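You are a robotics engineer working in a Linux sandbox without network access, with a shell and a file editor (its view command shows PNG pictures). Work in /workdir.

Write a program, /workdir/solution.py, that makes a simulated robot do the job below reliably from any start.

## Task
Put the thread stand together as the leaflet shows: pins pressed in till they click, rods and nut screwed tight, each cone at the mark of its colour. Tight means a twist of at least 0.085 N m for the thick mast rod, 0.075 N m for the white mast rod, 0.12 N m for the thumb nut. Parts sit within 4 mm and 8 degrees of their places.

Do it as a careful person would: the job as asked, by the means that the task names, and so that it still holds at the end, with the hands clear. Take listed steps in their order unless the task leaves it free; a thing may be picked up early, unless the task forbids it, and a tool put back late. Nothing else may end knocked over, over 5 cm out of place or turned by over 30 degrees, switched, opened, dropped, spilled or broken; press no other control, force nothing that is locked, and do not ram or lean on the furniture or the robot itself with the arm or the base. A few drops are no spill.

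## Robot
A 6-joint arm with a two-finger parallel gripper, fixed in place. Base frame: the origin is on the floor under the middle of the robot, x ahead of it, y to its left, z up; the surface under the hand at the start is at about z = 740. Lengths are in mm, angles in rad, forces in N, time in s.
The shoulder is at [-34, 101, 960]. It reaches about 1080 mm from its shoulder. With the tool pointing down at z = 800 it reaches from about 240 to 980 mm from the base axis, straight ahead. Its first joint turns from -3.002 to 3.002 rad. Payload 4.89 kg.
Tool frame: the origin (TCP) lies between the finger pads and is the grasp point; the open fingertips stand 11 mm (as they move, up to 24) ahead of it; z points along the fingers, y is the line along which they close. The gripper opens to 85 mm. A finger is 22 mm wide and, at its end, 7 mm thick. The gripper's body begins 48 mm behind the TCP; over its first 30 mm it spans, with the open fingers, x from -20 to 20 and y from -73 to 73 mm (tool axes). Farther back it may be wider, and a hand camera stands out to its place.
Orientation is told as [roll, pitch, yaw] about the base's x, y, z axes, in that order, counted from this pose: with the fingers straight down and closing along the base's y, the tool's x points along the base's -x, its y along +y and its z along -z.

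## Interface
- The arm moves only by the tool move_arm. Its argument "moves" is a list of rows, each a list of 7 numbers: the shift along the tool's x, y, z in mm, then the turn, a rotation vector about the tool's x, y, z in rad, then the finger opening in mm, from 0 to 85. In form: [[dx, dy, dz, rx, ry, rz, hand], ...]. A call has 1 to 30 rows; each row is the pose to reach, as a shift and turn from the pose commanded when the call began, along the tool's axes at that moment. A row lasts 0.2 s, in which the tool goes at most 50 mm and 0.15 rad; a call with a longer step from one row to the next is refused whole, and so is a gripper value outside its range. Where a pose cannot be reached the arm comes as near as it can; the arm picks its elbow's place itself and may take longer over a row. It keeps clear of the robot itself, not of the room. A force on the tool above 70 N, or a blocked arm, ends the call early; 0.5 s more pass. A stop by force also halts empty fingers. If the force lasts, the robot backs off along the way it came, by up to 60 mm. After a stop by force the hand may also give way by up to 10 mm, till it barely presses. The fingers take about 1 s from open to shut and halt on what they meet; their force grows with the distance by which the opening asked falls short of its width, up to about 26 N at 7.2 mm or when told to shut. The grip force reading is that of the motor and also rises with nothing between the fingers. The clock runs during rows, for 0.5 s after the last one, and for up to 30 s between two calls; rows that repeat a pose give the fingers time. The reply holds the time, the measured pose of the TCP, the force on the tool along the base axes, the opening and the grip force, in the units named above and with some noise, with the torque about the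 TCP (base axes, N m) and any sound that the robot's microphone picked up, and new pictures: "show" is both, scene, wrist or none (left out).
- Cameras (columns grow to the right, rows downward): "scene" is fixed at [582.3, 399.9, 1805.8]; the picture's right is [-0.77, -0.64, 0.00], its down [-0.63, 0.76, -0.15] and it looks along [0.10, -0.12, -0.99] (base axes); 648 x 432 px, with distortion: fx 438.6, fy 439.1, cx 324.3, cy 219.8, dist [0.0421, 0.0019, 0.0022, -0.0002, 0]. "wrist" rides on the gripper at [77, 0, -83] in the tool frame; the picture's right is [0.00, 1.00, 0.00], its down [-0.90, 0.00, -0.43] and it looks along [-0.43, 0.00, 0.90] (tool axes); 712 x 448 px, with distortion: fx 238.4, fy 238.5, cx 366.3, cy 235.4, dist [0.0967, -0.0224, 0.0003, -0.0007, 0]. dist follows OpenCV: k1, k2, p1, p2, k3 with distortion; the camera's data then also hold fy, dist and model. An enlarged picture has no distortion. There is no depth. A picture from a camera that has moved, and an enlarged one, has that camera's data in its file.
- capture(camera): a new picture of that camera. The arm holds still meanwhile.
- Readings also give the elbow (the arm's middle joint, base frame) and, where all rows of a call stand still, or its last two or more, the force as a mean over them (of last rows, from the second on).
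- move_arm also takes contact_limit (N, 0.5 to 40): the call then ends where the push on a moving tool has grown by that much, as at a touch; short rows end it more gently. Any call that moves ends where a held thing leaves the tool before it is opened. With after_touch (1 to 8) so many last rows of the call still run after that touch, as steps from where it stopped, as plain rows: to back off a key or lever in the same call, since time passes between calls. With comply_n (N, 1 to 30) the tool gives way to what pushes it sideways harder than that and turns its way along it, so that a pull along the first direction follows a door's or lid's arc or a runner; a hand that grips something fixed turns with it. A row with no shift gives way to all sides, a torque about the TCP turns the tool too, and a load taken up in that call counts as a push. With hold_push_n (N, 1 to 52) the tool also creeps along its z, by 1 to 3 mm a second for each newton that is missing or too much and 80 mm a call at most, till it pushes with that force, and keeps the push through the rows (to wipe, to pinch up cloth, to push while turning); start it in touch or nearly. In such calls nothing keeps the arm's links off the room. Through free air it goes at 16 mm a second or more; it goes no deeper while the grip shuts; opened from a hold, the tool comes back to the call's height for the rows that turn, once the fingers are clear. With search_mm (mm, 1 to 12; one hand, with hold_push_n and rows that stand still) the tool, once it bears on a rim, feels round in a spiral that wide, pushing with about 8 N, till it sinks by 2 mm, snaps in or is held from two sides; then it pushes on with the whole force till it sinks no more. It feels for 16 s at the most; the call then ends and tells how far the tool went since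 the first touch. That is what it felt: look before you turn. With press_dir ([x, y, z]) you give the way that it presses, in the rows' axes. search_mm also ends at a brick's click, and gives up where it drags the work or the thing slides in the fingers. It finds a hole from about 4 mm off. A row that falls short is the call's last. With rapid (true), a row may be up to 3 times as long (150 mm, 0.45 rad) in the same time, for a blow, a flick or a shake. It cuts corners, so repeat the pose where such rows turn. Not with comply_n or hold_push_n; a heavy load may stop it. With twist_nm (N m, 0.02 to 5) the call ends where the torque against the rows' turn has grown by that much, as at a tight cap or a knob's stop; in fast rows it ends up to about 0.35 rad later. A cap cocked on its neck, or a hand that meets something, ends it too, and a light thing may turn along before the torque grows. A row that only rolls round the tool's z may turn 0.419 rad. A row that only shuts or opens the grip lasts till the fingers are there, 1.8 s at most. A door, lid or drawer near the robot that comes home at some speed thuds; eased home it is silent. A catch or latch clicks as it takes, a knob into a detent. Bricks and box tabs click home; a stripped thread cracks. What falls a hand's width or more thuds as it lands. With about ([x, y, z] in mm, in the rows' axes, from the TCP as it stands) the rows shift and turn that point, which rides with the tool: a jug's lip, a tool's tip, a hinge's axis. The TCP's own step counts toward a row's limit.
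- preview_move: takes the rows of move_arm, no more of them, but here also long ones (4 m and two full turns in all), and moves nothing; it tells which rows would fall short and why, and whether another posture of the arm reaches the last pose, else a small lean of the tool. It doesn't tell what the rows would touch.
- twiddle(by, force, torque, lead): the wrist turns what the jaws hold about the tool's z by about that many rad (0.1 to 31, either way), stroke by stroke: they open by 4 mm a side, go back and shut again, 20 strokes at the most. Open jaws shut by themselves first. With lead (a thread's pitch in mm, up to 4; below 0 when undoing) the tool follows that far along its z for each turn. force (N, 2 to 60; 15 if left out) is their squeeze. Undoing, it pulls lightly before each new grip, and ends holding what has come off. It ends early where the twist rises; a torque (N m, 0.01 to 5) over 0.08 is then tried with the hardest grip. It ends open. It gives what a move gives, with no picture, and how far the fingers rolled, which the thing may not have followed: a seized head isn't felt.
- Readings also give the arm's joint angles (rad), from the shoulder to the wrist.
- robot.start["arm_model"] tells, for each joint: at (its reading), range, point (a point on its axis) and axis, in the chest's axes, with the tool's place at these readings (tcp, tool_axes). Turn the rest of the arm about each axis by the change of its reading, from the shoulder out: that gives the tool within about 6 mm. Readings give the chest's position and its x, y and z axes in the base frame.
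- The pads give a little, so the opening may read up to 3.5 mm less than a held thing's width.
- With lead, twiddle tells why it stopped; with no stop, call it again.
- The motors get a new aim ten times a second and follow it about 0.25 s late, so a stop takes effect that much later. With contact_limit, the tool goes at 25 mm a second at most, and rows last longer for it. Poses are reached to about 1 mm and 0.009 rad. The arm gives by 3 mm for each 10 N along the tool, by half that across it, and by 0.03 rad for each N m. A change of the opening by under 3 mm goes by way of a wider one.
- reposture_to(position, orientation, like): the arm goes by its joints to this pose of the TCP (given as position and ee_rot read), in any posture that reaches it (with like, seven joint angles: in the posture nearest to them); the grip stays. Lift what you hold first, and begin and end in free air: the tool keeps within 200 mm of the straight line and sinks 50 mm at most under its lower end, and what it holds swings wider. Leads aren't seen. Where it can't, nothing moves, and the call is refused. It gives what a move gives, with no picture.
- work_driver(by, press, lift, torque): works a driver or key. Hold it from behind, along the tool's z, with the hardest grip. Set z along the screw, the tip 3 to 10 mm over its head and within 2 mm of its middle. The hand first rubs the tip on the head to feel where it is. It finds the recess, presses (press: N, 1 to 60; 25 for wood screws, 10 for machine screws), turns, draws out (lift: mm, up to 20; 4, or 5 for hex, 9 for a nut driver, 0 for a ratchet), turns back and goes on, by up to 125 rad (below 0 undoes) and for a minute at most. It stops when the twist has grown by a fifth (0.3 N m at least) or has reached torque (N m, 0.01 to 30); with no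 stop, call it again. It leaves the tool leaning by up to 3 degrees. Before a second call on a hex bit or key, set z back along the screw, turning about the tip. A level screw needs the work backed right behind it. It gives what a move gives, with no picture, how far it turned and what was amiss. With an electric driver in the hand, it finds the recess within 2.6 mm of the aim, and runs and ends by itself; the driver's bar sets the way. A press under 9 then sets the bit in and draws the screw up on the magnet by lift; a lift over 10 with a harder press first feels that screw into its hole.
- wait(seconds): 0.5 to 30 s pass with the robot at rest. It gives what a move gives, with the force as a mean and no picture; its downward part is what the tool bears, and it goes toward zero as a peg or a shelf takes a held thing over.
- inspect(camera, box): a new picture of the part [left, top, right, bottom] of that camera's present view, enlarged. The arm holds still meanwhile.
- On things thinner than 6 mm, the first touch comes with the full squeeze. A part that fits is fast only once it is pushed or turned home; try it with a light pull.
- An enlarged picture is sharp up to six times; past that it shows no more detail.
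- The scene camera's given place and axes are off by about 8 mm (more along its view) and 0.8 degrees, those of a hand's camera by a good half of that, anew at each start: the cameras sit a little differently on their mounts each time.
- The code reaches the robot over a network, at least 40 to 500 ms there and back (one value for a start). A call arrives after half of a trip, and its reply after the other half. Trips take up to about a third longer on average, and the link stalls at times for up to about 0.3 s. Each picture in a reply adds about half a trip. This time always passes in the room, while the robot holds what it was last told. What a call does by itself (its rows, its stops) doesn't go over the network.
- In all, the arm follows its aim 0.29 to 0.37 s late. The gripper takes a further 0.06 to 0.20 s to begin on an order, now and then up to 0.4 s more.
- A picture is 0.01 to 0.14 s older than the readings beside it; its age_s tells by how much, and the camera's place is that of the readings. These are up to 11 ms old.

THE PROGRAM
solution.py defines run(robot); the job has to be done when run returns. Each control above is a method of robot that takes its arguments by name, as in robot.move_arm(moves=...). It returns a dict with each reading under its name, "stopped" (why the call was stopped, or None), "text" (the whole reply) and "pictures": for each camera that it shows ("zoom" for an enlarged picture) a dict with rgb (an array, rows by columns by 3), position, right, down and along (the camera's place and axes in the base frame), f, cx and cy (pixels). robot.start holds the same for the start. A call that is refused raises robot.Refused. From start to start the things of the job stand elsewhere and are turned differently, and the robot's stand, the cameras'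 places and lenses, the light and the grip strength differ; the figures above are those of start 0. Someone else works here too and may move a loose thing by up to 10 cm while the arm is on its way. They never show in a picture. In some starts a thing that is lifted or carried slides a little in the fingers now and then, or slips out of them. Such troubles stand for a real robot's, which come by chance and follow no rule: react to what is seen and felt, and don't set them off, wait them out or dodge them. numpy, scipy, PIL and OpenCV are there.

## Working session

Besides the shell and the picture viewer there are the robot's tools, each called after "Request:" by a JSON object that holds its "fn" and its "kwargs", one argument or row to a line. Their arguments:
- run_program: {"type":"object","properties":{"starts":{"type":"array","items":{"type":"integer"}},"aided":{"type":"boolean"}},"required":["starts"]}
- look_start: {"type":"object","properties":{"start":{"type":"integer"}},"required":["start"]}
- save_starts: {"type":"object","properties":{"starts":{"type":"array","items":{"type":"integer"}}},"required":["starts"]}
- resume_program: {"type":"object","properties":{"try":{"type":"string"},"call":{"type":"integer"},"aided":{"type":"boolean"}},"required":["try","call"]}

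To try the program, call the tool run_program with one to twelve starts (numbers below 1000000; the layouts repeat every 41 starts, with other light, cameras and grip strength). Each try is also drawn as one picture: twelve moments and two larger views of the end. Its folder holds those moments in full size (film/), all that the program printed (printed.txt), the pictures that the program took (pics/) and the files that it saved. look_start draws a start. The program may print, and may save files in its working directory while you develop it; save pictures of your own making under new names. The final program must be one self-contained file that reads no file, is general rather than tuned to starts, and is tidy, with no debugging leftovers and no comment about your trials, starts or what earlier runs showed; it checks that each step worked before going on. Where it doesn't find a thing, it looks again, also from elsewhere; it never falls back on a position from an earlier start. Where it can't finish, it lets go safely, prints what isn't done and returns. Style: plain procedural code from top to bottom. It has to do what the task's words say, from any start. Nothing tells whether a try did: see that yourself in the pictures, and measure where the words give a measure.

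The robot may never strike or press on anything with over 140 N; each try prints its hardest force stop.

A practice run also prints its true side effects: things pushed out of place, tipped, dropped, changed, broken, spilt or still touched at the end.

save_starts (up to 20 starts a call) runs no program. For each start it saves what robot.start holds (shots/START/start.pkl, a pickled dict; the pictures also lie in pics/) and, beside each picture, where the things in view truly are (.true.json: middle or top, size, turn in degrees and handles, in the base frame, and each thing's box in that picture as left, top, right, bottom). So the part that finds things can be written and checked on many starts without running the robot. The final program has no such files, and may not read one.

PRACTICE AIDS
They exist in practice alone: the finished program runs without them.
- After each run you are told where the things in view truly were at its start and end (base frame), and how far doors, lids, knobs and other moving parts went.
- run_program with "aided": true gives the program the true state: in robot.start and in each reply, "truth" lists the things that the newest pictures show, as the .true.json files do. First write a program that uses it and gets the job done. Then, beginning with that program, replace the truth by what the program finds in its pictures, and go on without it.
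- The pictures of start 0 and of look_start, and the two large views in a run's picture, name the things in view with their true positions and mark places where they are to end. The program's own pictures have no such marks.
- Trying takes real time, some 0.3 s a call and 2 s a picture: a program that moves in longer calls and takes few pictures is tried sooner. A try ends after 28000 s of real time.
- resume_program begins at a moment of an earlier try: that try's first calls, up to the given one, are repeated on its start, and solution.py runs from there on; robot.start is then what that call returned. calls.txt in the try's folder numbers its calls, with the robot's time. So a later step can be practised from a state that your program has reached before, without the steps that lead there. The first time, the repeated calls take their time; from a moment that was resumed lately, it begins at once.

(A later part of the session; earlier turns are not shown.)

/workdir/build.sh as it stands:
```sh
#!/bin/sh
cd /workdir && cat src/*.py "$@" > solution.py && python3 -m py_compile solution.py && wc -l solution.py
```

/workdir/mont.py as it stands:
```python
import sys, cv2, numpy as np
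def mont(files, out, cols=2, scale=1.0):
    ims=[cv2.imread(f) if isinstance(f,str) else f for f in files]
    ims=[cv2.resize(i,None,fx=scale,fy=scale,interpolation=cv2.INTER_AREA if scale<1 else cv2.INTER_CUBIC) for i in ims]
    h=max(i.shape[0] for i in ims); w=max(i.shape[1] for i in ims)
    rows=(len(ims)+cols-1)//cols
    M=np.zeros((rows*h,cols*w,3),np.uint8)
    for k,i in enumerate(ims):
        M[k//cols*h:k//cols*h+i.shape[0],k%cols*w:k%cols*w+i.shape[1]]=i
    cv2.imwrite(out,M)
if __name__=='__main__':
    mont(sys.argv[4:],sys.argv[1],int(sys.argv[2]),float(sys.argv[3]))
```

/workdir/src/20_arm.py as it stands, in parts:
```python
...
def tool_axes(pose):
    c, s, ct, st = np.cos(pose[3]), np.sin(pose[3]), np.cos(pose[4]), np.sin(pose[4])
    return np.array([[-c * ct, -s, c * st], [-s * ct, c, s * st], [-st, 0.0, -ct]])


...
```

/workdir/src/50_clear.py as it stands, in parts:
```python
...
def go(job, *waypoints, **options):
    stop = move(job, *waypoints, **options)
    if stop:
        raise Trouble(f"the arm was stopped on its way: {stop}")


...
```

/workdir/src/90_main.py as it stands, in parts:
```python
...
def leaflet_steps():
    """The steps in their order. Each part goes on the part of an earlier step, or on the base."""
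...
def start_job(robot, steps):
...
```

Request:
{"fn": "run_program", "kwargs": {
  "starts": [0],
  "aided": true
}}

```text
start 0: the program ran to its end; ended at 566 s after 277 calls; force stops 1, the hardest at 79 N; side effects: ts pin2 is still touched; picture: runs/015_start0/film.png
truly, at the start (base frame, mm): thread stand base middle [722.0, 266.0, 754.0], turned -109.0 degrees; cone holder middle [556.0, 348.0, 758.0], turned 118.0 degrees; red thread cone middle [768.0, 544.0, 782.0], turned 131.0 degrees; cone holder middle [651.0, 464.0, 758.0], turned -66.0 degrees; green thread cone middle [897.0, 390.0, 782.0], turned -51.0 degrees; cone holder middle [848.0, 444.0, 758.0], turned 137.0 degrees; blue thread cone middle [520.0, 544.0, 782.0], turned 170.0 degrees; thread guide ring middle [546.0, 33.0, 746.0], turned -34.0 degrees; spool pin middle [620.0, 120.0, 780.0], turned -99.0 degrees; spool pin middle [664.0, 113.0, 780.0], turned -99.0 degrees; spool pin middle [708.0, 106.0, 780.0], turned -99.0 degrees; thick mast rod middle [763.0, 98.0, 793.0], turned -99.0 degrees; white mast rod middle [817.0, 89.0, 793.0], turned -99.0 degrees; thumb nut middle [868.0, 25.0, 748.0], turned 148.0 degrees
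truly, at the end (base frame, mm): thread stand base middle [722.0, 265.0, 754.0], turned -131.0 degrees; cone holder middle [556.0, 348.0, 758.0], turned 118.0 degrees; red thread cone middle [768.0, 544.0, 782.0], turned 131.0 degrees; cone holder middle [651.0, 464.0, 758.0], turned -66.0 degrees; green thread cone middle [897.0, 390.0, 782.0], turned -51.0 degrees; cone holder middle [848.0, 444.0, 758.0], turned 137.0 degrees; blue thread cone middle [520.0, 544.0, 782.0], turned 170.0 degrees; thread guide ring middle [546.0, 33.0, 746.0], turned -34.0 degrees; spool pin middle [733.0, 317.0, 780.0], turned -55.0 degrees; spool pin middle [664.0, 113.0, 780.0], turned -99.0 degrees; spool pin middle [457.0, 161.0, 1048.0], turned -101.0 degrees; thick mast rod middle [722.0, 265.0, 805.0], turned -37.0 degrees; white mast rod middle [817.0, 89.0, 793.0], turned -99.0 degrees; thumb nut middle [868.0, 25.0, 748.0], turned 148.0 degrees; pin block middle [719.0, 105.0, 750.0], turned -99.0 degrees; pink kit box right front ear middle [555.0, -159.0, 741.0], turned to -0.0 degrees (shut 90.0, open 0.0)
truly, parts that move: pink kit box right front ear turns from 90 (shut) to 0 (open) degrees: -0 at the start, -0 to -0 on the way, -0 at the end; pink kit box right side turns from 90 (shut) to 0 (open) degrees: -0 at the start, -0 to -0 on the way, -0 at the end; pink kit box inner wall turns from 90 (shut) to 0 (open) degrees: 0 at the start, 0 to 0 on the way, 0 at the end
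Trying again: the base has been moved.
Trying again: the pin does not go into its place.
Trying again: the pin slipped out of the fingers.
Trying again: the pin does not sit in the fingers as it was gripped.
Trying again: the arm was stopped on its way: stopped in row 4: the force on the tool passed its limit at 79 N (the readings are from after the stop); the commanded pose is now the measured one.
Stopped: the pin does not sit in the fingers as it was gripped. Not done: pin, pin, pin, holder, holder, holder, red cone, green cone, blue cone, white rod, ring, nut.
```

```bash
cd /workdir && ls runs/015_start0 | head && sed -n 1,215p runs/015_start0/trace.txt | cut -c1-210 | grep -v "\. wait" | head -190
```

```text
calls.txt
film
film.png
pics
printed.txt
solution.py
trace.txt
[0] > get_bearings
[1]   . move 22  t=5.2 p=[458.0, -163.7, 1039.0] F=[-0.2, -0.4, -0.5] Tz=-0.02 w=85.3  
[11]   . move 11  t=11.8 p=[459.1, 159.4, 1039.7] F=[0.6, -0.8, 0.5] Tz=0.01 w=85.3  
[11]   > calibrate_hand_camera
[11]     > travel [725.9 264.7 925.9]/0.19/0.00
[12]       . move 10  t=14.6 p=[725.8, 263.9, 925.7] F=[0.6, -0.1, -0.1] Tz=0.01 w=85.3  
[14]     > travel [720.5 239.8 889. ]/-1.72/0.00
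[15]       . move 18  t=19.8 p=[720.5, 240.2, 888.7] F=[-0.7, -0.1, 0.8] Tz=0.02 w=85.3  
[16]     > travel [660.1 217.3 889. ]/0.18/0.35
[17]       . move 18  t=24.4 p=[659.7, 217.2, 889.3] F=[-0.7, -0.2, -0.8] Tz=0.01 w=85.3  
[18]     > travel [688.5 240.  889. ]/2.08/0.00
[19]       . move 18  t=29.1 p=[689.2, 241.1, 889.1] F=[0.1, -0.6, -0.7] Tz=-0.01 w=85.3  
[20]     > travel [792.2 272.4 899. ]/0.18/-0.35
[21]       . move 18  t=33.9 p=[793.0, 272.4, 899.4] F=[-0.1, -0.2, 0.5] Tz=0.01 w=85.3  
[22]   SIGHTED <rack loose [720.1 105.  740.6] lean0.0> true-est=[-2.1 -0.  -0.6] ttilt=0 tyaw=-99.0
[22]   SIGHTED <pin loose [621.2 120.  745.6] lean0.0> true-est=[-1.2 -0.  -0.6] ttilt=0 tyaw=-99.0
[22]   SIGHTED <pin loose [665.7 113.3 745.6] lean0.0> true-est=[-1.7 -0.3 -0.6] ttilt=0 tyaw=-99.0
[22]   SIGHTED <pin loose [710.2 106.5 745.6] lean0.0> true-est=[-2.2 -0.5 -0.6] ttilt=0 tyaw=-99.0
[22]   SIGHTED <thick rod loose [764.5  98.3 745.6] lean0.0> true-est=[-1.5 -0.3 -1.1] ttilt=0 tyaw=-99.0
[22]   SIGHTED <white rod loose [818.9  90.1 745.6] lean0.0> true-est=[-1.9 -1.1 -0.6] ttilt=0 tyaw=-99.0
[22]   SIGHTED <nut loose [869.8  26.6 740.6] lean0.0> true-est=[-1.8 -1.6 -0.6] ttilt=0 tyaw=148.0
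[22]   SIGHTED <red cone loose [767.8 545.8 740.6] lean0.0> true-est=[ 0.2 -1.8 -1.1] ttilt=0 tyaw=131.0
[22]   SIGHTED <ring loose [547.5  31.4 740.6] lean0.0> true-est=[-1.5  1.6 -0.6] ttilt=0 tyaw=-34.0
[22]   SIGHTED <green cone loose [897.9 391.5 740.6] lean0.0> true-est=[-0.9 -1.5 -1.1] ttilt=0 tyaw=-51.0
[22]   SIGHTED <holder loose [650.1 464.6 740.6] lean0.0> true-est=[ 0.9 -0.6 -0.6] ttilt=0 tyaw=-66.0
[22]   SIGHTED <blue cone loose [518.9 544.1 740.6] lean0.0> true-est=[ 1.1 -0.1 -1.1] ttilt=0 tyaw=170.0
[22]   SIGHTED <holder loose [847.9 445.8 740.6] lean0.0> true-est=[ 0.1 -1.8 -0.6] ttilt=0 tyaw=137.0
[22]   SIGHTED <holder loose [555.8 347.4 740.6] lean0.0> true-est=[ 0.2  0.6 -0.6] ttilt=0 tyaw=118.0
[22] < get_bearings None 31s
[22] > do_step thick rod
[22]   > pick_up <thick rod loose [764.5  98.3 745.6] lean0.0>
[23]     . move 1  t=39.3 p=[793.0, 272.4, 899.3] F=[0.04, 0.03, 0.04] Tz=0.03 w=37.6  
[23]     > choose_grasp <thick rod loose [764.5  98.3 745.6] lean0.0>
[23]     < choose_grasp [[764.5  98.3 881.3]/-0.05/0.00 [764.5  98.3 812.6]/-0.05/0.00] 0s
[23]     > travel [764.5  98.3 881.3]/-0.05/0.00
[24]       . move 7  t=41.6 p=[765.5, 98.5, 881.0] F=[-0.1, 0.2, 0.4] Tz=0.01 w=37.6  
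[24]     > refresh
[25]       confirm pic 16 <thick rod loose [763.   98.2 745.6] lean0.0> q=0.76 moved=[-1.5 -0.1  0. ] true-est=[-0.  -0.2 -1.1] ttilt=0 tyaw=-99.0
[25]       UNCONFIRMED pic 16 <pin loose [665.7 113.3 745.6] lean0.0> q=0.39 moved=[0. 0. 0.] true-est=[-1.7 -0.3 -0.6] ttilt=0 tyaw=-99.0
[25]       confirm pic 16 <pin loose [710.  107.2 745.6] lean0.0> q=0.64 moved=[-0.1  0.7  0. ] true-est=[-2.  -1.2 -0.6] ttilt=0 tyaw=-99.0
[25]       confirm pic 16 <white rod loose [817.8  89.4 745.6] lean0.0> q=0.73 moved=[-1.1 -0.6  0. ] true-est=[-0.8 -0.4 -0.6] ttilt=0 tyaw=-99.0
[25]     > choose_grasp <thick rod loose [763.   98.2 745.6] lean0.0>
[25]     < choose_grasp [[763.   98.2 881.3]/-0.05/0.00 [763.   98.2 812.6]/-0.05/0.00] 0s
[26]     confirm pic 17 <thick rod loose [763.3  98.2 745.6] lean0.0> q=1.00 moved=[0.3 0.  0. ] true-est=[-0.3 -0.2 -1.1] ttilt=0 tyaw=-99.0
[26]     confirm pic 17 <thick rod loose [763.3  98.2 745.6] lean0.0> q=1.00 moved=[ 0. -0.  0.] true-est=[-0.3 -0.2 -1.1] ttilt=0 tyaw=-99.0
[27]     . move 2  t=43.7 p=[763.4, 98.1, 872.3] F=[0.2, 0.0, 0.4] Tz=-0.04 w=37.6  
[28]     . move 13 {'contact_limit': 4} t=47.1 p=[764.7, 98.4, 812.0] F=[-0.1, 0.4, -0.6] Tz=0.03 w=37.6  
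[29]     . move 1  t=48.6 p=[764.7, 98.2, 812.1] F=[0.16, -0.2, 0.1] Tz=-0.01 w=18.0  
[30]     . move 6  t=50.6 p=[763.1, 98.5, 837.5] F=[-0.3, 0.7, -0.9] Tz=-0.03 w=18.0  
[30]   > seat_part thick rod
[30]     > choose_seating thick rod
[30]     < choose_seating [[722.5 267.8 875.1]/1.42/-0.00 [722.5 267.8 823.1]/1.42/-0.00] 0s
[30]     > travel [722.5 267.8 875.1]/1.42/-0.00
[31]       . move 6  t=52.6 p=[763.5, 99.1, 911.4] F=[-0.3, -0.6, -0.3] Tz=0.04 w=18.0  
[32]       . move 15  t=56.4 p=[723.0, 268.7, 911.2] F=[0.2, -0.4, -0.8] Tz=0.02 w=18.0  
[33]       . move 5  t=58.2 p=[722.7, 268.1, 875.4] F=[0.3, 0.1, -0.4] Tz=-0.01 w=18.0  
[33]     > locate_stand
[34]       confirm pic 18 <base done [722.1 266.5 740.6] lean0.0> q=0.97 moved=[-0.2  0.1  0. ] true-est=[-0.1 -0.5 -0.6] ttilt=0 tyaw=-109.0
[35]     > take_aim thick rod
[36]       confirm pic 19 <thick rod held [722.5 266.7 809.7] lean0.6> q=0.88 moved=[-0.  -0.   0.8] true-est=[-0.3 -0.2 -1.2] ttilt=0 tyaw=-16.0
[36]     > lower_into_place thick rod [0 0]
[37]       . move 6  t=62.1 p=[722.8, 269.6, 840.6] F=[-0.3, -0.4, -0.4] Tz=-0.01 w=18.0  
[38]       . move 2  t=63.3 p=[721.7, 268.9, 840.3] F=[-0.4, -0.5, -0.6] Tz=0.03 w=18.0  
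[39]       . move 2  t=64.5 p=[722.5, 268.2, 840.1] F=[0.1, 0.1, -0.3] Tz=0.01 w=18.0  
[40]       . move 11 {'contact_limit': 3} t=66.6 p=[721.9, 267.8, 829.4] F=[-0.8, -0.4, -0.2] Tz=0.03 w=18.0 stopped in row 7: the force on the tool changed by as much as was asked; the commanded pose now lies 
[40]     < lower_into_place True 4s
[40]     > start_thread thick rod
[41]       . move 15  t=70.4 p=[723.9, 265.0, 829.1] F=[-2.2, 2.2, -3.0] Tz=0.01 w=18.0  
[42]       . move 15  t=74.2 p=[720.6, 264.0, 828.7] F=[-2.8, 3.9, -2.0] Tz=0.02 w=17.6  
[42]       > holds_against_pull
[43]         . move 9 {'contact_limit': 3} t=75.9 p=[720.6, 264.1, 828.7] F=[-1.8, 0.9, -0.4] Tz=-0.04 w=17.6 stopped in row 5: the force on the tool changed by as much as was asked; the commanded pose now lies
[44]       < holds_against_pull False 2s
[44]     < start_thread False 8s
[45]     . move 4  t=78.8 p=[720.2, 263.6, 846.0] F=[-0.8, 0.4, -13.1] Tz=-0.02 w=17.6  
[45]     > choose_seating thick rod
[45]     < choose_seating [[722.5 268.6 874.2]/1.42/-0.01 [722.5 268.6 822.2]/1.42/-0.01] 0s
[45]     > travel [722.5 268.6 874.2]/1.42/-0.01
[46]       . move 6  t=80.8 p=[720.8, 263.7, 910.0] F=[-0.2, -0.7, -14.0] Tz=0.02 w=17.6  
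[47]       . move 17  t=85.0 p=[722.8, 266.4, 909.9] F=[-0.3, -0.2, -13.7] Tz=0.02 w=17.6  
[48]       . move 17  t=89.2 p=[722.9, 268.8, 909.1] F=[-0.6, -0.4, -13.6] Tz=0.0 w=17.6  
[49]       . move 5  t=91.0 p=[722.0, 268.9, 873.7] F=[-0.1, -0.4, -14.9] Tz=0.02 w=17.6  
[49]     > take_aim thick rod
[50]       confirm pic 20 <thick rod held [721.6 267.2 809.4] lean1.1> q=0.62 moved=[0.1 0.4 1.4] true-est=[ 0.5  0.8 -2.9] ttilt=0 tyaw=-18.0
[50]     > lower_into_place thick rod [0 0]
[51]       . move 6  t=93.3 p=[723.0, 269.8, 837.5] F=[0.4, 0.7, -14.4] Tz=0.02 w=17.6  
[52]       . move 2  t=94.5 p=[723.2, 269.5, 838.9] F=[1.2, 0.2, -14.8] Tz=0.0 w=17.6  
[53]       . move 2  t=95.7 p=[721.9, 269.7, 838.1] F=[-0.1, -1.0, -15.0] Tz=0.0 w=17.6  
[54]       . move 2  t=96.8 p=[722.8, 268.6, 839.4] F=[0.5, 0.0, -13.7] Tz=0.0 w=17.6  
[55]       . move 11 {'contact_limit': 3} t=99.0 p=[723.3, 269.6, 830.0] F=[-0.8, 0.2, -14.2] Tz=0.0 w=17.6 stopped in row 7: the force on the tool changed by as much as was asked; the commanded pose now lies o
[55]     < lower_into_place True 5s
[55]     > start_thread thick rod
[56]       . move 15  t=102.8 p=[724.6, 264.9, 829.4] F=[0.4, -0.6, -13.9] Tz=-0.01 w=17.6  
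[57]       . move 15  t=106.5 p=[720.4, 263.4, 829.1] F=[0.3, -0.3, -14.1] Tz=0.0 w=17.6  
[57]       > holds_against_pull
[58]         . move 9 {'contact_limit': 3} t=109.1 p=[721.4, 263.9, 833.6] F=[-0.4, -0.1, -14.4] Tz=0.02 w=17.6  
[60]         . move 5  t=112.2 p=[720.9, 263.4, 829.7] F=[-0.6, 0.6, -14.3] Tz=-0.01 w=17.6  
[60]       < holds_against_pull True 4s
[60]     < start_thread True 9s
[60]     > let_go seated
[61]       . move 1  t=113.4 p=[721.0, 263.5, 830.1] F=[0.0, 0.14, -2.81] Tz=0.03 w=32.3  
[62]       . move 10  t=116.2 p=[720.4, 264.0, 906.3] F=[0.5, -0.4, 0.7] Tz=0.0 w=32.3  
[62]   < seat_part None 44s
[62]   > screw_tight thick rod
[62]     > come_over <thick rod seated [722.1 266.5 765.5] lean0.0> 1.394
[63]       . move 1  t=117.4 p=[720.4, 263.9, 906.2] F=[-0.01, -0.36, -0.05] Tz=0.0 w=38.3  
[63]       > travel [722.1 266.5 901.2]/1.39/0.00
[64]         . move 17  t=121.6 p=[720.7, 265.2, 904.3] F=[0.1, 0.4, -0.2] Tz=0.01 w=38.3  
[65]         . move 17  t=125.8 p=[722.5, 266.3, 901.8] F=[0.3, -0.2, 0.4] Tz=0.03 w=38.3  
[66]       confirm pic 21 <thick rod seated [722.3 264.1 765.5] lean0.0> q=0.87 moved=[ 0.2 -2.4  0. ] true-est=[-0.3  0.9 -4. ] ttilt=0 tyaw=134.0
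[67]       . move 2  t=127.3 p=[722.9, 263.8, 902.0] F=[-0.9, 0.6, 1.1] Tz=0.0 w=38.3  
[68]       . move 2  t=128.5 p=[722.9, 263.8, 900.7] F=[-0.3, 0.1, -0.8] Tz=0.02 w=38.3  
[69]       . move 2  t=129.7 p=[722.1, 264.7, 900.9] F=[0.0, 0.1, 0.0] Tz=0.0 w=38.3  
[70]       . move 2  t=130.9 p=[722.3, 263.3, 900.8] F=[-0.5, 0.2, -0.6] Tz=0.0 w=38.3  
[71]       . move 15 {'contact_limit': 4} t=134.7 p=[722.9, 263.8, 832.7] F=[0.3, 0.3, -0.6] Tz=-0.05 w=38.3  
[72]     . twid 0 {'by': 25, 'force': 25, 'torque': 0.08, 'lead': 1.0} t=199.7 p=[721.9, 265.4, 829.5] F=[-0.11, -0.09, -0.2] Tz=-0.02 w=27.7  ['fingers rolled: 19.548', 'strokes: 7']
[73]     . twid 0 {'by': 25, 'force': 25, 'torque': 0.08, 'lead': 1.0} t=268.3 p=[722.2, 265.4, 827.6] F=[0.09, -0.2, -0.12] Tz=-0.02 w=27.7 the twist at the wrist rose to the torque asked for ['fingers rolled:
[74]     . move 1  t=269.5 p=[722.2, 265.4, 827.6] F=[0.08, -0.12, 0.09] Tz=-0.02 w=38.5  
[75]     . move 13  t=272.9 p=[722.5, 264.4, 823.7] F=[-0.4, 0.0, -0.3] Tz=0.02 w=38.5  
[76]     . move 2  t=274.1 p=[722.3, 264.3, 823.6] F=[-0.5, -0.5, -0.7] Tz=0.0 w=38.5  
[76]     > mean_twist 8
[84]     < mean_twist -0.014 5s
[85]     . move 1  t=285.0 p=[721.7, 264.5, 823.8] F=[-1.12, 0.18, 0.01] Tz=0.01 w=17.5  
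[86]     . move 2  t=286.2 p=[721.7, 264.5, 823.8] F=[-1.9, 2.6, -1.1] Tz=0.15 w=17.5  
[86]     > mean_twist 6
[92]     < mean_twist 0.092 5s
[93]     . move 2  t=294.6 p=[721.6, 264.3, 823.8] F=[-3.7, 1.2, 1.8] Tz=0.25 w=17.5  
[93]     > mean_twist 6
[99]     < mean_twist 0.175 6s
[100]     . move 1  t=303.5 p=[721.5, 264.3, 823.8] F=[-0.11, 0.0, 0.25] Tz=-0.01 w=38.3  
[101]     . move 10  t=306.3 p=[722.3, 262.7, 896.1] F=[0.0, 0.6, -0.4] Tz=-0.01 w=38.3  
[101]   < screw_tight None 120s
[101]   > check_seated thick rod
[102]     confirm pic 22 <thick rod seated [723.  266.1 756.6] lean0.0> q=0.96 moved=[ 0.8 -0.4  0. ] true-est=[-1.  -1.1 -0.1] ttilt=0 tyaw=-37.0
[102] < do_step None 175s
[102] > do_step pin
[102]   > pick_up <pin loose [621.2 120.  745.6] lean0.0>
[103]     . move 1  t=308.0 p=[722.4, 262.7, 896.0] F=[-0.21, -0.06, 0.27] Tz=0.0 w=26.6  
[103]     > choose_grasp <pin loose [621.2 120.  745.6] lean0.0>
[103]     < choose_grasp [[621.2 120.  868.4]/-0.03/0.00 [621.2 120.  808.6]/-0.03/0.00] 0s
[103]     > travel [621.2 120.  868.4]/-0.03/0.00
[104]       . move 12  t=311.3 p=[620.8, 120.4, 869.2] F=[-0.5, 0.1, 0.1] Tz=-0.03 w=26.6  
[104]     > refresh
[105]       confirm pic 23 <pin loose [619.9 120.7 745.6] lean0.0> q=0.62 moved=[-1.3  0.7  0. ] true-est=[ 0.1 -0.7 -0.6] ttilt=0 tyaw=-99.0
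[105]       confirm pic 23 <pin loose [709.1 106.6 745.6] lean0.0> q=0.63 moved=[-0.9 -0.6  0. ] true-est=[-1.1 -0.6 -0.6] ttilt=0 tyaw=-99.0
[105]       confirm pic 23 <ring loose [545.7  32.8 740.6] lean0.0> q=0.68 moved=[-1.8  1.4  0. ] true-est=[ 0.3  0.2 -0.6] ttilt=0 tyaw=-34.0
[105]     > choose_grasp <pin loose [619.9 120.7 745.6] lean0.0>
[105]     < choose_grasp [[619.9 120.7 868.4]/-0.02/0.00 [619.9 120.7 808.6]/-0.02/0.00] 0s
[106]     confirm pic 24 <pin loose [620.1 120.9 745.6] lean0.0> q=0.94 moved=[0.2 0.2 0. ] true-est=[-0.1 -0.9 -0.6] ttilt=0 tyaw=-99.0
[106]     confirm pic 24 <pin loose [620.1 120.9 745.6] lean0.0> q=0.94 moved=[0. 0. 0.] true-est=[-0.1 -0.9 -0.6] ttilt=0 tyaw=-99.0
[107]     . move 5  t=314.0 p=[619.3, 120.9, 846.2] F=[0.2, 0.5, 0.4] Tz=0.02 w=26.6  
[108]     . move 2  t=315.2 p=[621.0, 120.6, 846.4] F=[0.1, -0.4, 0.8] Tz=0.01 w=26.6  
[109]     . move 2  t=316.4 p=[620.1, 121.5, 846.5] F=[0.4, -0.8, -0.5] Tz=0.01 w=26.6  
[110]     . move 2  t=317.6 p=[619.4, 120.8, 846.4] F=[0.2, -0.9, 0.6] Tz=0.01 w=26.6  
[111]     . move 9 {'contact_limit': 4} t=320.2 p=[618.7, 121.3, 808.0] F=[0.6, 0.6, 0.4] Tz=0.0 w=26.6  
[112]     . move 1  t=321.6 p=[618.7, 121.3, 808.1] F=[0.09, -0.03, 0.05] Tz=-0.01 w=8.1  
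[113]     . move 6  t=323.6 p=[620.5, 122.0, 833.4] F=[0.5, 0.5, -0.2] Tz=0.03 w=8.1  
[113]   > seat_part pin
[113]     > choose_seating pin
[113]     < choose_seating [[711.6 318.5 859.1]/-0.68/-0.00 [711.6 318.5 808.1]/-0.68/-0.00] 0s
[113]     > travel [711.6 318.5 859.1]/-0.68/-0.00
[114]       . move 6  t=325.6 p=[620.3, 121.0, 906.8] F=[0.4, -0.4, -0.5] Tz=-0.03 w=8.1  
[115]       . move 11  t=328.6 p=[712.3, 318.4, 905.6] F=[0.6, -0.7, 0.5] Tz=-0.01 w=8.1  
[116]       . move 5  t=330.4 p=[710.9, 318.4, 859.0] F=[0.5, 0.2, 0.6] Tz=0.01 w=8.1  
[116]     > locate_stand
[117]       UNCONFIRMED pic 25 <base done [722.1 266.5 740.6] lean0.0> q=0.40 moved=[0. 0. 0.] true-est=[-0.1 -1.5 -0.6] ttilt=0 tyaw=-131.0
[118]     ! locate_stand the base has been moved
[118]   ! seat_part the base has been moved
[118] ! do_step the base has been moved
[118] > do_step pin
[118]   > seat_part pin
[118]     > choose_seating pin
[118]     < choose_seating [[731.5 315.7 859.1]/0.72/-0.00 [731.5 315.7 808.1]/0.72/-0.00] 0s
[118]     > travel [731.5 315.7 859.1]/0.72/-0.00
[119]       . move 5  t=333.0 p=[712.4, 317.8, 906.6] F=[-0.6, -0.2, -1.0] Tz=-0.02 w=8.1  
[120]       . move 14  t=336.6 p=[731.3, 315.2, 907.1] F=[0.3, -0.2, -0.7] Tz=0.01 w=8.1  
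[121]       . move 5  t=338.4 p=[731.3, 316.5, 859.3] F=[0.5, -0.7, -0.9] Tz=0.01 w=8.1  
[121]     > locate_stand
[122]       confirm pic 27 <base done [722.7 265.9 740.6] lean0.0> q=0.78 moved=[0.3 0.2 0. ] true-est=[-0.7 -0.9 -0.6] ttilt=0 tyaw=-131.0
[123]     > take_aim pin
[124]       confirm pic 28 <pin held [732.5 317.6 797.2] lean0.5> q=0.88 moved=[0.1 0.1 0.3] true-est=[-0.3 -0.4 -1.2] ttilt=0 tyaw=-57.0
[124]     > lower_into_place pin [0 0]
[125]       . move 6  t=342.3 p=[731.4, 316.6, 824.5] F=[0.1, -0.4, -0.9] Tz=0.01 w=8.1  
[126]       . move 2  t=343.5 p=[731.4, 316.6, 824.6] F=[0.7, -0.2, -0.1] Tz=-0.01 w=8.1  
[127]       . move 2  t=344.7 p=[732.3, 315.8, 824.6] F=[0.9, 0.1, -0.8] Tz=-0.01 w=8.1  
[128]       . move 2  t=345.9 p=[732.0, 315.9, 825.6] F=[-0.2, 0.1, 0.6] Tz=0.02 w=8.1  
[129]       . move 12 {'contact_limit': 3} t=348.0 p=[732.4, 316.2, 816.4] F=[-0.4, 0.9, 0.0] Tz=-0.01 w=8.1 stopped in row 7: the force on the tool changed by as much as was asked; the commanded pose now lies 
[129]     < lower_into_place False 6s
[130]     . move 4  t=349.6 p=[732.8, 315.9, 831.3] F=[0.2, 0.7, 0.3] Tz=0.0 w=8.1  
[130]     > choose_seating pin
[130]     < choose_seating [[731.9 316.2 858.8]/0.72/-0.01 [731.9 316.2 807.8]/0.72/-0.01] 0s
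```

```bash
cd /workdir && awk '/^\[129\]/{f=1} f' runs/015_start0/trace.txt | cut -c1-200 | grep -v "\. wait\|choose_\|travel\|move 2 " | grep -v "^\[1[5-9][0-9]\]" | head -130
```

```text
[129]       . move 12 {'contact_limit': 3} t=348.0 p=[732.4, 316.2, 816.4] F=[-0.4, 0.9, 0.0] Tz=-0.01 w=8.1 stopped in row 7: the force on the tool changed by as much as was asked; the commanded pose
[129]     < lower_into_place False 6s
[130]     . move 4  t=349.6 p=[732.8, 315.9, 831.3] F=[0.2, 0.7, 0.3] Tz=0.0 w=8.1  
[131]       . move 6  t=351.6 p=[732.1, 315.6, 905.7] F=[0.6, -1.1, -0.3] Tz=0.02 w=8.1  
[132]       . move 5  t=353.4 p=[732.0, 315.8, 859.0] F=[-0.6, -0.1, -0.6] Tz=-0.02 w=8.1  
[132]     > take_aim pin
[133]       confirm pic 29 <pin held [732.6 316.3 796.5] lean0.4> q=0.88 moved=[-0.3 -0.3 -0.3] true-est=[-0.8 -0.5 -0.5] ttilt=1 tyaw=-59.0
[133]     > lower_into_place pin [0 0]
[134]       . move 6  t=355.8 p=[731.9, 316.0, 824.9] F=[-0.1, 0.0, -1.7] Tz=0.01 w=8.1  
[135]       . move 12 {'contact_limit': 3} t=357.8 p=[732.0, 316.0, 815.6] F=[-0.5, 0.5, -1.3] Tz=-0.02 w=8.1 stopped in row 7: the force on the tool changed by as much as was asked; the commanded pos
[135]     < lower_into_place False 4s
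[136]     . move 4  t=359.4 p=[731.7, 316.1, 832.3] F=[0.4, 0.3, -0.4] Tz=-0.01 w=8.1  
[137]       . move 6  t=361.4 p=[731.4, 316.3, 909.4] F=[0.6, -0.3, 0.0] Tz=-0.03 w=8.1  
[138]       . move 5  t=363.2 p=[731.3, 316.4, 859.6] F=[0.0, -0.8, 0.1] Tz=-0.03 w=8.1  
[138]     > take_aim pin
[139]       confirm pic 30 <pin held [732.  317.  798.1] lean0.4> q=0.92 moved=[-0.2 -0.2  1. ] true-est=[ 0.1  0.1 -1.1] ttilt=1 tyaw=-60.0
[139]     > lower_into_place pin [1.800 0]
[140]       . move 6  t=365.5 p=[734.2, 317.9, 825.8] F=[-0.8, 0.4, -0.5] Tz=0.02 w=8.1  
[144]       . move 13 {'contact_limit': 3} t=371.0 p=[732.8, 317.9, 817.3] F=[1.4, 0.6, -0.3] Tz=-0.03 w=8.1 stopped in row 6: the force on the tool changed by as much as was asked; the commanded pose
[144]     < lower_into_place False 5s
[145]     . move 4  t=372.6 p=[733.3, 318.2, 830.7] F=[-0.3, -0.8, 0.3] Tz=-0.01 w=8.1  
[146]       . move 6  t=374.6 p=[733.2, 318.2, 906.0] F=[0.8, -0.1, 0.5] Tz=-0.01 w=8.1  
[148]       . move 5  t=377.6 p=[732.3, 316.2, 857.2] F=[0.1, -0.5, -0.6] Tz=-0.01 w=8.1  
[148]     > take_aim pin
[149]       confirm pic 31 <pin held [731.6 315.8 795.8] lean1.5> q=0.93 moved=[-0.9 -0.8  0.1] true-est=[-0.3 -0.3 -1.8] ttilt=2 tyaw=-59.0
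[149]     > lower_into_place pin [-1.800 0]
[200]       . move 12 {'contact_limit': 3} t=451.9 p=[732.2, 316.2, 815.6] F=[-0.3, 0.2, -1.1] Tz=-0.01 w=7.5 stopped in row 7: the force on the tool changed by as much as was asked; the commanded pos
[200]     < lower_into_place False 4s
[201]     . move 4  t=453.5 p=[731.8, 316.5, 831.2] F=[-0.1, -0.4, 1.1] Tz=-0.01 w=7.5  
[202]       . move 6  t=455.5 p=[733.0, 316.2, 908.0] F=[0.2, 0.0, -0.5] Tz=0.04 w=7.5  
[203]       . move 5  t=457.3 p=[731.2, 314.9, 908.4] F=[-0.3, -0.9, -0.1] Tz=-0.02 w=7.5  
[204]       . move 5  t=459.1 p=[731.5, 315.2, 859.8] F=[0.1, 0.1, -1.0] Tz=0.0 w=7.5  
[204]     > take_aim pin
[205]       confirm pic 38 <pin held [731.9 316.1 798.1] lean0.7> q=0.93 moved=[-0.7 -0.8  0.8] true-est=[-0.3 -0.3 -1.1] ttilt=1 tyaw=-51.0
[205]     > lower_into_place pin [0 0]
[206]       . move 6  t=461.5 p=[731.8, 316.1, 824.1] F=[-0.7, 0.5, -0.5] Tz=0.04 w=7.5  
[210]       . move 12 {'contact_limit': 3} t=467.1 p=[731.8, 316.1, 815.7] F=[1.1, -0.1, -1.3] Tz=-0.02 w=7.5 stopped in row 7: the force on the tool changed by as much as was asked; the commanded pos
[210]     < lower_into_place False 6s
[211]     . move 4  t=468.7 p=[732.5, 315.2, 831.1] F=[0.1, -0.7, -0.3] Tz=0.0 w=7.5  
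[212]       . move 6  t=470.7 p=[731.5, 316.9, 907.4] F=[0.1, -0.1, 0.1] Tz=0.01 w=7.5  
[213]       . move 5  t=472.5 p=[733.0, 315.3, 859.4] F=[-0.1, 0.6, -0.2] Tz=0.01 w=7.5  
[213]     > take_aim pin
[214]       confirm pic 39 <pin held [733.6 316.2 797.9] lean0.5> q=0.89 moved=[-0.4 -0.4  0.2] true-est=[-0.8 -0.4 -0.9] ttilt=1 tyaw=-51.0
[214]     > lower_into_place pin [1.800 0]
[215]       . move 6  t=474.9 p=[733.6, 317.4, 825.3] F=[0.2, -0.2, 0.1] Tz=0.0 w=7.5  
[218]       . move 13 {'contact_limit': 3} t=479.2 p=[732.0, 316.5, 815.9] F=[-0.5, -1.0, -2.1] Tz=-0.02 w=7.5 stopped in row 6: the force on the tool changed by as much as was asked; the commanded po
[218]     < lower_into_place False 4s
[219]     . move 4  t=480.8 p=[732.1, 316.5, 830.4] F=[0.6, -0.6, -0.6] Tz=-0.03 w=7.5  
[220]       . move 6  t=482.8 p=[731.5, 317.3, 907.4] F=[-0.5, 0.7, -1.0] Tz=0.0 w=7.5  
[222]       . move 5  t=485.7 p=[730.6, 315.3, 859.6] F=[0.7, -0.1, -0.2] Tz=0.0 w=7.5  
[222]     > take_aim pin
[223]       confirm pic 40 <pin held [731.2 316.  798.3] lean0.5> q=0.89 moved=[-0.4 -0.5  0.2] true-est=[-0.4 -0.2 -1.3] ttilt=1 tyaw=-52.0
[223]     > lower_into_place pin [-1.800 0]
[224]       . move 6  t=488.1 p=[730.5, 315.5, 824.3] F=[1.1, 0.2, -0.6] Tz=0.01 w=7.5  
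[228]       . move 13 {'contact_limit': 3} t=493.4 p=[730.4, 314.3, 818.5] F=[-0.2, -0.3, -0.1] Tz=0.02 w=7.5 stopped in row 5: the force on the tool changed by as much as was asked; the commanded pos
[228]     < lower_into_place False 5s
[229]     . move 3  t=494.8 p=[730.4, 314.3, 829.9] F=[0.0, -0.5, -0.3] Tz=0.0 w=7.5  
[230]       . move 6  t=496.8 p=[729.6, 313.6, 906.2] F=[1.0, 0.9, 0.1] Tz=0.0 w=7.5  
[232]       . move 5  t=499.8 p=[731.3, 316.5, 857.7] F=[0.2, 0.6, -0.4] Tz=-0.01 w=0.1  
[232]   ! seat_part the pin slipped out of the fingers
[232] ! do_step the pin slipped out of the fingers
[232] > do_step pin
[232]   > pick_up <pin loose [709.1 106.6 745.6] lean0.0>
[233]     . move 1  t=501.4 p=[731.3, 316.4, 857.8] F=[0.13, 0.11, -0.18] Tz=0.02 w=26.1  
[235]       . move 11  t=505.7 p=[709.8, 106.2, 893.9] F=[-0.3, -0.4, 0.5] Tz=0.01 w=26.1  
[236]     > refresh
[237]       confirm pic 41 <pin loose [709.6 106.8 745.6] lean0.0> q=0.59 moved=[0.4 0.2 0. ] true-est=[-0.6 -0.8 -0.6] ttilt=0 tyaw=-99.0
[237]       confirm pic 41 <white rod loose [817.7  89.2 745.6] lean0.0> q=0.80 moved=[-0.2 -0.2  0. ] true-est=[-0.7 -0.2 -0.6] ttilt=0 tyaw=-99.0
[237]       UNCONFIRMED pic 41 <nut loose [869.8  26.6 740.6] lean0.0> q=0.26 moved=[0. 0. 0.] true-est=[-1.8 -1.6 -0.6] ttilt=0 tyaw=148.0
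[237]       SIGHTED <nut loose [798.7 144.3 740.6] lean0.0> true-est=[  69.3 -119.3   -0.6] ttilt=0 tyaw=148.0
[238]     confirm pic 42 <pin loose [709.2 106.8 745.6] lean0.0> q=0.89 moved=[-0.3  0.   0. ] true-est=[-0.2 -0.8 -0.6] ttilt=0 tyaw=-99.0
[238]     confirm pic 42 <pin loose [709.2 106.8 745.6] lean0.0> q=0.89 moved=[-0. -0.  0.] true-est=[-0.2 -0.8 -0.6] ttilt=0 tyaw=-99.0
[239]     . move 5  t=509.7 p=[710.4, 105.9, 846.2] F=[0.2, 0.4, -0.9] Tz=0.02 w=26.1  
[243]     . move 9 {'contact_limit': 4} t=515.9 p=[709.1, 106.0, 807.9] F=[0.0, -0.2, 0.8] Tz=-0.04 w=26.1  
[244]     . move 1  t=517.7 p=[709.1, 106.1, 807.9] F=[-0.03, 0.08, -0.09] Tz=-0.02 w=8.0  
[245]     . move 6  t=519.6 p=[709.7, 106.6, 834.1] F=[-0.1, 1.5, -1.3] Tz=0.03 w=8.0  
[245]   > seat_part pin
[246]       . move 7  t=521.9 p=[709.0, 106.5, 931.9] F=[0.6, -0.3, -0.9] Tz=0.0 w=8.0  
[247]       . move 11  t=524.9 p=[732.7, 317.1, 934.1] F=[-0.4, 0.0, -0.6] Tz=0.04 w=8.0  
[248]       . move 6  t=526.9 p=[733.7, 316.1, 864.9] F=[-0.3, 0.1, 12.8] Tz=0.0 w=8.0  ['heard: snap']
[248]     > locate_stand
[249]       confirm pic 43 <base done [722.9 266.1 740.6] lean0.0> q=0.78 moved=[0.3 0.1 0. ] true-est=[-0.9 -1.1 -0.6] ttilt=0 tyaw=-131.0
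[250]     > take_aim pin
[251]       UNCONFIRMED pic 44 <pin held [734.5 316.3 802.6] lean0.6> q=0.47 moved=[0. 0. 0.] true-est=[-0.1 -0.2 12.4] ttilt=0 tyaw=-57.0
[251]     ! take_aim the pin does not sit in the fingers as it was gripped
[251]   ! seat_part the pin does not sit in the fingers as it was gripped
[251] ! do_step the pin does not sit in the fingers as it was gripped
[251] > do_step pin
[251]   > seat_part pin
[252]       . move 5  t=530.6 p=[732.8, 316.0, 907.3] F=[0.6, -0.3, -0.5] Tz=0.01 w=8.0  
[253]       . move 5  t=532.4 p=[732.4, 316.7, 864.6] F=[0.1, -0.2, 12.4] Tz=-0.02 w=8.0  
[253]     > locate_stand
[254]       confirm pic 45 <base done [722.6 266.1 740.6] lean0.0> q=0.79 moved=[-0.3  0.   0. ] true-est=[-0.6 -1.1 -0.6] ttilt=0 tyaw=-131.0
[255]     > take_aim pin
[256]       confirm pic 46 <pin held [734.2 318.1 812.8] lean2.4> q=0.73 moved=[ 1.2  1.1 10.6] true-est=[-1.  -1.2  2.2] ttilt=0 tyaw=-58.0
[256]     > lower_into_place pin [0 0]
[257]       . move 7  t=536.6 p=[735.9, 317.0, 835.8] F=[1.0, -0.6, 39.5] Tz=0.02 w=7.6  
[258]       . move 5  t=538.4 p=[736.2, 318.1, 835.1] F=[2.1, 1.3, 61.5] Tz=0.01 w=7.6  
[259]       . move 5  t=539.7 p=[738.1, 318.0, 836.3] F=[-1.6, 0.2, 8.2] Tz=-0.02 w=7.6 stopped in row 4: the force on the tool passed its limit at 79 N (the readings are from after the stop); the c [
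[259]     ! lower_into_place the arm was stopped on its way: stopped in row 4: the force on the tool passed its limit at 79 N (the readings are from after the stop); the commanded pose is now the meas
[259]   ! seat_part the arm was stopped on its way: stopped in row 4: the force on the tool passed its limit at 79 N (the readings are from after the stop); the commanded pose is now the measured one
[259] ! do_step the arm was stopped on its way: stopped in row 4: the force on the tool passed its limit at 79 N (the readings are from after the stop); the commanded pose is now the measured one
[259] > do_step pin
[259]   > seat_part pin
[260]       . move 5  t=541.5 p=[738.2, 317.9, 893.2] F=[0.1, -0.6, -0.2] Tz=0.0 w=7.6  ['stops so far: 1, the hardest at 79 N']
[262]       . move 5  t=544.5 p=[732.9, 316.0, 847.1] F=[0.0, -1.0, -0.3] Tz=-0.01 w=7.6  ['stops so far: 1, the hardest at 79 N']
[262]     > locate_stand
[263]       confirm pic 47 <base done [722.8 266.1 740.6] lean0.0> q=0.75 moved=[ 0.2 -0.   0. ] true-est=[-0.8 -1.1 -0.6] ttilt=0 tyaw=-131.0
[264]     > take_aim pin
[265]       confirm pic 48 <pin held [731.  314.5 783.1] lean3.3> q=0.53 moved=[ -1.9  -1.6 -12.4] true-est=[  1.5   0.2 -38. ] ttilt=3 tyaw=-55.0
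[265]     > lower_into_place pin [0 0]
[266]       . move 5  t=548.3 p=[733.2, 317.0, 836.3] F=[0.6, 0.2, 18.0] Tz=-0.02 w=7.6  ['stops so far: 1, the hardest at 79 N']
[270]       . move 12 {'contact_limit': 3} t=553.1 p=[734.2, 317.8, 836.2] F=[-1.0, -0.1, 4.3] Tz=-0.01 w=7.6 stopped in row 3: the force on the tool changed by as much as was asked; the commanded pos
[270]     < lower_into_place False 6s
[272]       . move 6  t=556.3 p=[732.7, 317.2, 907.3] F=[0.3, 0.6, -0.8] Tz=-0.01 w=7.6  ['stops so far: 1, the hardest at 79 N']
[273]       . move 5  t=558.1 p=[734.3, 318.2, 907.5] F=[0.0, -0.3, -0.6] Tz=0.01 w=7.6  ['stops so far: 1, the hardest at 79 N']
[274]       . move 5  t=559.9 p=[735.4, 318.0, 859.0] F=[-0.1, -0.1, -0.8] Tz=-0.01 w=7.6  ['stops so far: 1, the hardest at 79 N']
[274]     > take_aim pin
[275]       UNCONFIRMED pic 49 <pin held [737.6 319.2 794.9] lean1.3> q=0.32 moved=[0. 0. 0.] true-est=[-1.8 -2.1 42.2] ttilt=3 tyaw=-54.0
[275]     ! take_aim the pin does not sit in the fingers as it was gripped
[275]   ! seat_part the pin does not sit in the fingers as it was gripped
[275] ! do_step the pin does not sit in the fingers as it was gripped
[276]   . move 5  t=562.0 p=[734.5, 317.6, 908.0] F=[-0.3, -0.1, -0.2] Tz=-0.02 w=7.6  ['stops so far: 1, the hardest at 79 N']
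[277]   . move 15  t=565.8 p=[458.3, 160.7, 1034.5] F=[-0.4, 1.2, -0.3] Tz=0.0 w=7.6  ['stops so far: 1, the hardest at 79 N']
```

```bash
cd /workdir && cat > dev/e11.py <<'E'

def run(robot):
    job=start_job(robot,leaflet_steps())
    go(job,np.array([600,250,1000,0.2,0])); go(job,np.array([700,250,960,0.2,0]))
    def seq(tag,rows,n,**kw):
        ps=[]; p0=np.array(job.reply['position']); es=[]
        for i in range(n):
            r=robot.move_arm(moves=[[*x,0,0,0,85] for x in (rows(i) if callable(rows) else rows)],**kw); job.reply=r; ps.append(r['position']); es.append(r['ee_rot'])
        d=(np.array(ps)-p0)@tool_axes([0,0,0,0.2,0])
        print(tag); [print('  ','xyz'[k],' '.join(f'{v:5.1f}' for v in d[:,k])) for k in range(3)]
        print('   rot sd',np.round(np.std(es,axis=0),4))
    seq('tiny',[[0,0,0.01]],10)
    seq('down 2',[[0,0,2]],12)
    seq('x .5',[[0.5,0,0]],12)
    seq('y .5',[[0,0.5,0]],12)
    seq('down/up 10',lambda i:[[0,0,(2 if i%2==0 else -2)*k] for k in (1,2,3,4,5,5)],12,contact_limit=3)
E
./build.sh dev/e11.py
```

```text
1429 solution.py
```

Request:
{"fn": "run_program", "kwargs": {
  "starts": [0]
}}

```text
start 0: the program ran to its end; ended at 75 s after 60 calls; force stops 0; side effects: none; picture: runs/016_start0/film.png
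truly, at the start (base frame, mm): thread stand base middle [722.0, 266.0, 754.0], turned -109.0 degrees; cone holder middle [556.0, 348.0, 758.0], turned 118.0 degrees; red thread cone middle [768.0, 544.0, 782.0], turned 131.0 degrees; cone holder middle [651.0, 464.0, 758.0], turned -66.0 degrees; green thread cone middle [897.0, 390.0, 782.0], turned -51.0 degrees; cone holder middle [848.0, 444.0, 758.0], turned 137.0 degrees; blue thread cone middle [520.0, 544.0, 782.0], turned 170.0 degrees; thread guide ring middle [546.0, 33.0, 746.0], turned -34.0 degrees; spool pin middle [620.0, 120.0, 780.0], turned -99.0 degrees; spool pin middle [664.0, 113.0, 780.0], turned -99.0 degrees; spool pin middle [708.0, 106.0, 780.0], turned -99.0 degrees; thick mast rod middle [763.0, 98.0, 793.0], turned -99.0 degrees; white mast rod middle [817.0, 89.0, 793.0], turned -99.0 degrees; thumb nut middle [868.0, 25.0, 748.0], turned 148.0 degrees
truly, at the end (base frame, mm): thread stand base middle [722.0, 266.0, 754.0], turned -109.0 degrees; cone holder middle [556.0, 348.0, 758.0], turned 118.0 degrees; red thread cone middle [768.0, 544.0, 782.0], turned 131.0 degrees; cone holder middle [651.0, 464.0, 758.0], turned -66.0 degrees; green thread cone middle [897.0, 390.0, 782.0], turned -51.0 degrees; cone holder middle [848.0, 444.0, 758.0], turned 137.0 degrees; blue thread cone middle [520.0, 544.0, 782.0], turned 170.0 degrees; thread guide ring middle [546.0, 33.0, 746.0], turned -34.0 degrees; spool pin middle [620.0, 120.0, 780.0], turned -99.0 degrees; spool pin middle [664.0, 113.0, 780.0], turned -99.0 degrees; spool pin middle [708.0, 106.0, 780.0], turned -99.0 degrees; thick mast rod middle [763.0, 98.0, 793.0], turned -99.0 degrees; white mast rod middle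 [817.0, 89.0, 793.0], turned -99.0 degrees; thumb nut middle [868.0, 25.0, 748.0], turned 148.0 degrees; pin block middle [718.0, 105.0, 750.0], turned -99.0 degrees; thread stand leaflet middle [1072.0, 206.0, 873.0], turned -99.0 degrees
tiny
   x   0.1   0.1   0.1   0.1   0.1   0.1   0.1   0.1   0.1   0.1
   y   0.0   0.0   0.0   0.0   0.0   0.0   0.0   0.0   0.0   0.0
   z   0.0   0.0   0.0   0.0   0.0   0.0   0.0   0.0   0.0   0.0
   rot sd [0. 0. 0.]
down 2
   x  -0.1  -0.1  -0.3  -0.5   0.2  -0.1   0.2   1.0   1.1   0.0   0.0  -0.4
   y  -0.3  -0.1  -0.9  -1.1  -0.3  -0.1  -0.3  -0.8  -0.7  -0.2  -0.2  -1.2
   z   2.2   4.1   6.1   7.1  10.2  12.0  14.2  16.3  18.5  20.5  22.4  24.4
   rot sd [0. 0. 0.]
x .5
   x   1.3   1.3   2.3   3.0   3.7   3.7   5.1   5.1   5.1   6.1   6.1   5.6
   y   0.5   0.5   0.1  -0.4   0.4   0.4   0.8   0.8   0.8   0.4   0.4   0.4
   z  -0.2   0.0  -0.1  -0.1  -0.2  -0.2  -0.1  -0.2  -0.3  -0.1  -0.3  -1.1
   rot sd [0. 0. 0.]
y .5
   x   0.9   0.8   1.2   1.2   1.2   0.8   0.8   1.2   0.4   0.4   1.1   1.1
   y   0.8   0.8   1.9   1.9   1.9   3.3   3.2   4.0   4.6   4.5   5.2   5.1
   z   1.0   0.9   1.0   1.0   1.0   1.0   1.1   1.0   0.8   0.9   1.0   0.9
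   rot sd [0. 0. 0.]
down/up 10
   x  -1.3  -1.1  -0.3  -0.6   0.1  -0.4  -0.0  -0.8  -0.6  -0.4  -0.7  -0.3
   y   0.4   0.6   0.3   0.7   0.4   0.7   0.6   0.9   0.7   0.8  -0.0   0.5
   z  10.4   0.1  10.6   0.0   9.7  -0.5  10.0   0.0   9.4  -0.9   9.6   0.2
   rot sd [0. 0. 0.]
```

```bash
cd /workdir && ls runs/015_start0/pics | grep png | sed -n '25,28p;40,46p' | tr '\n' ' '; python3 - <<'E'
import glob
from mont import mont
f=sorted(glob.glob('runs/015_start0/pics/*.png')); print(len(f))
f=[x for x in f if not x.split('/')[-1].startswith('000')]
mont([f[40],f[26],f[27],f[18]],'tmp/a.png',2)
E
```

```text
128_wrist.png 129_zoom.png 141_zoom.png 142_wrist.png 235_zoom.png 245_zoom.png 254_zoom.png 269_wrist.png 270_zoom.png 282_zoom.png 284_zoom.png 51
```

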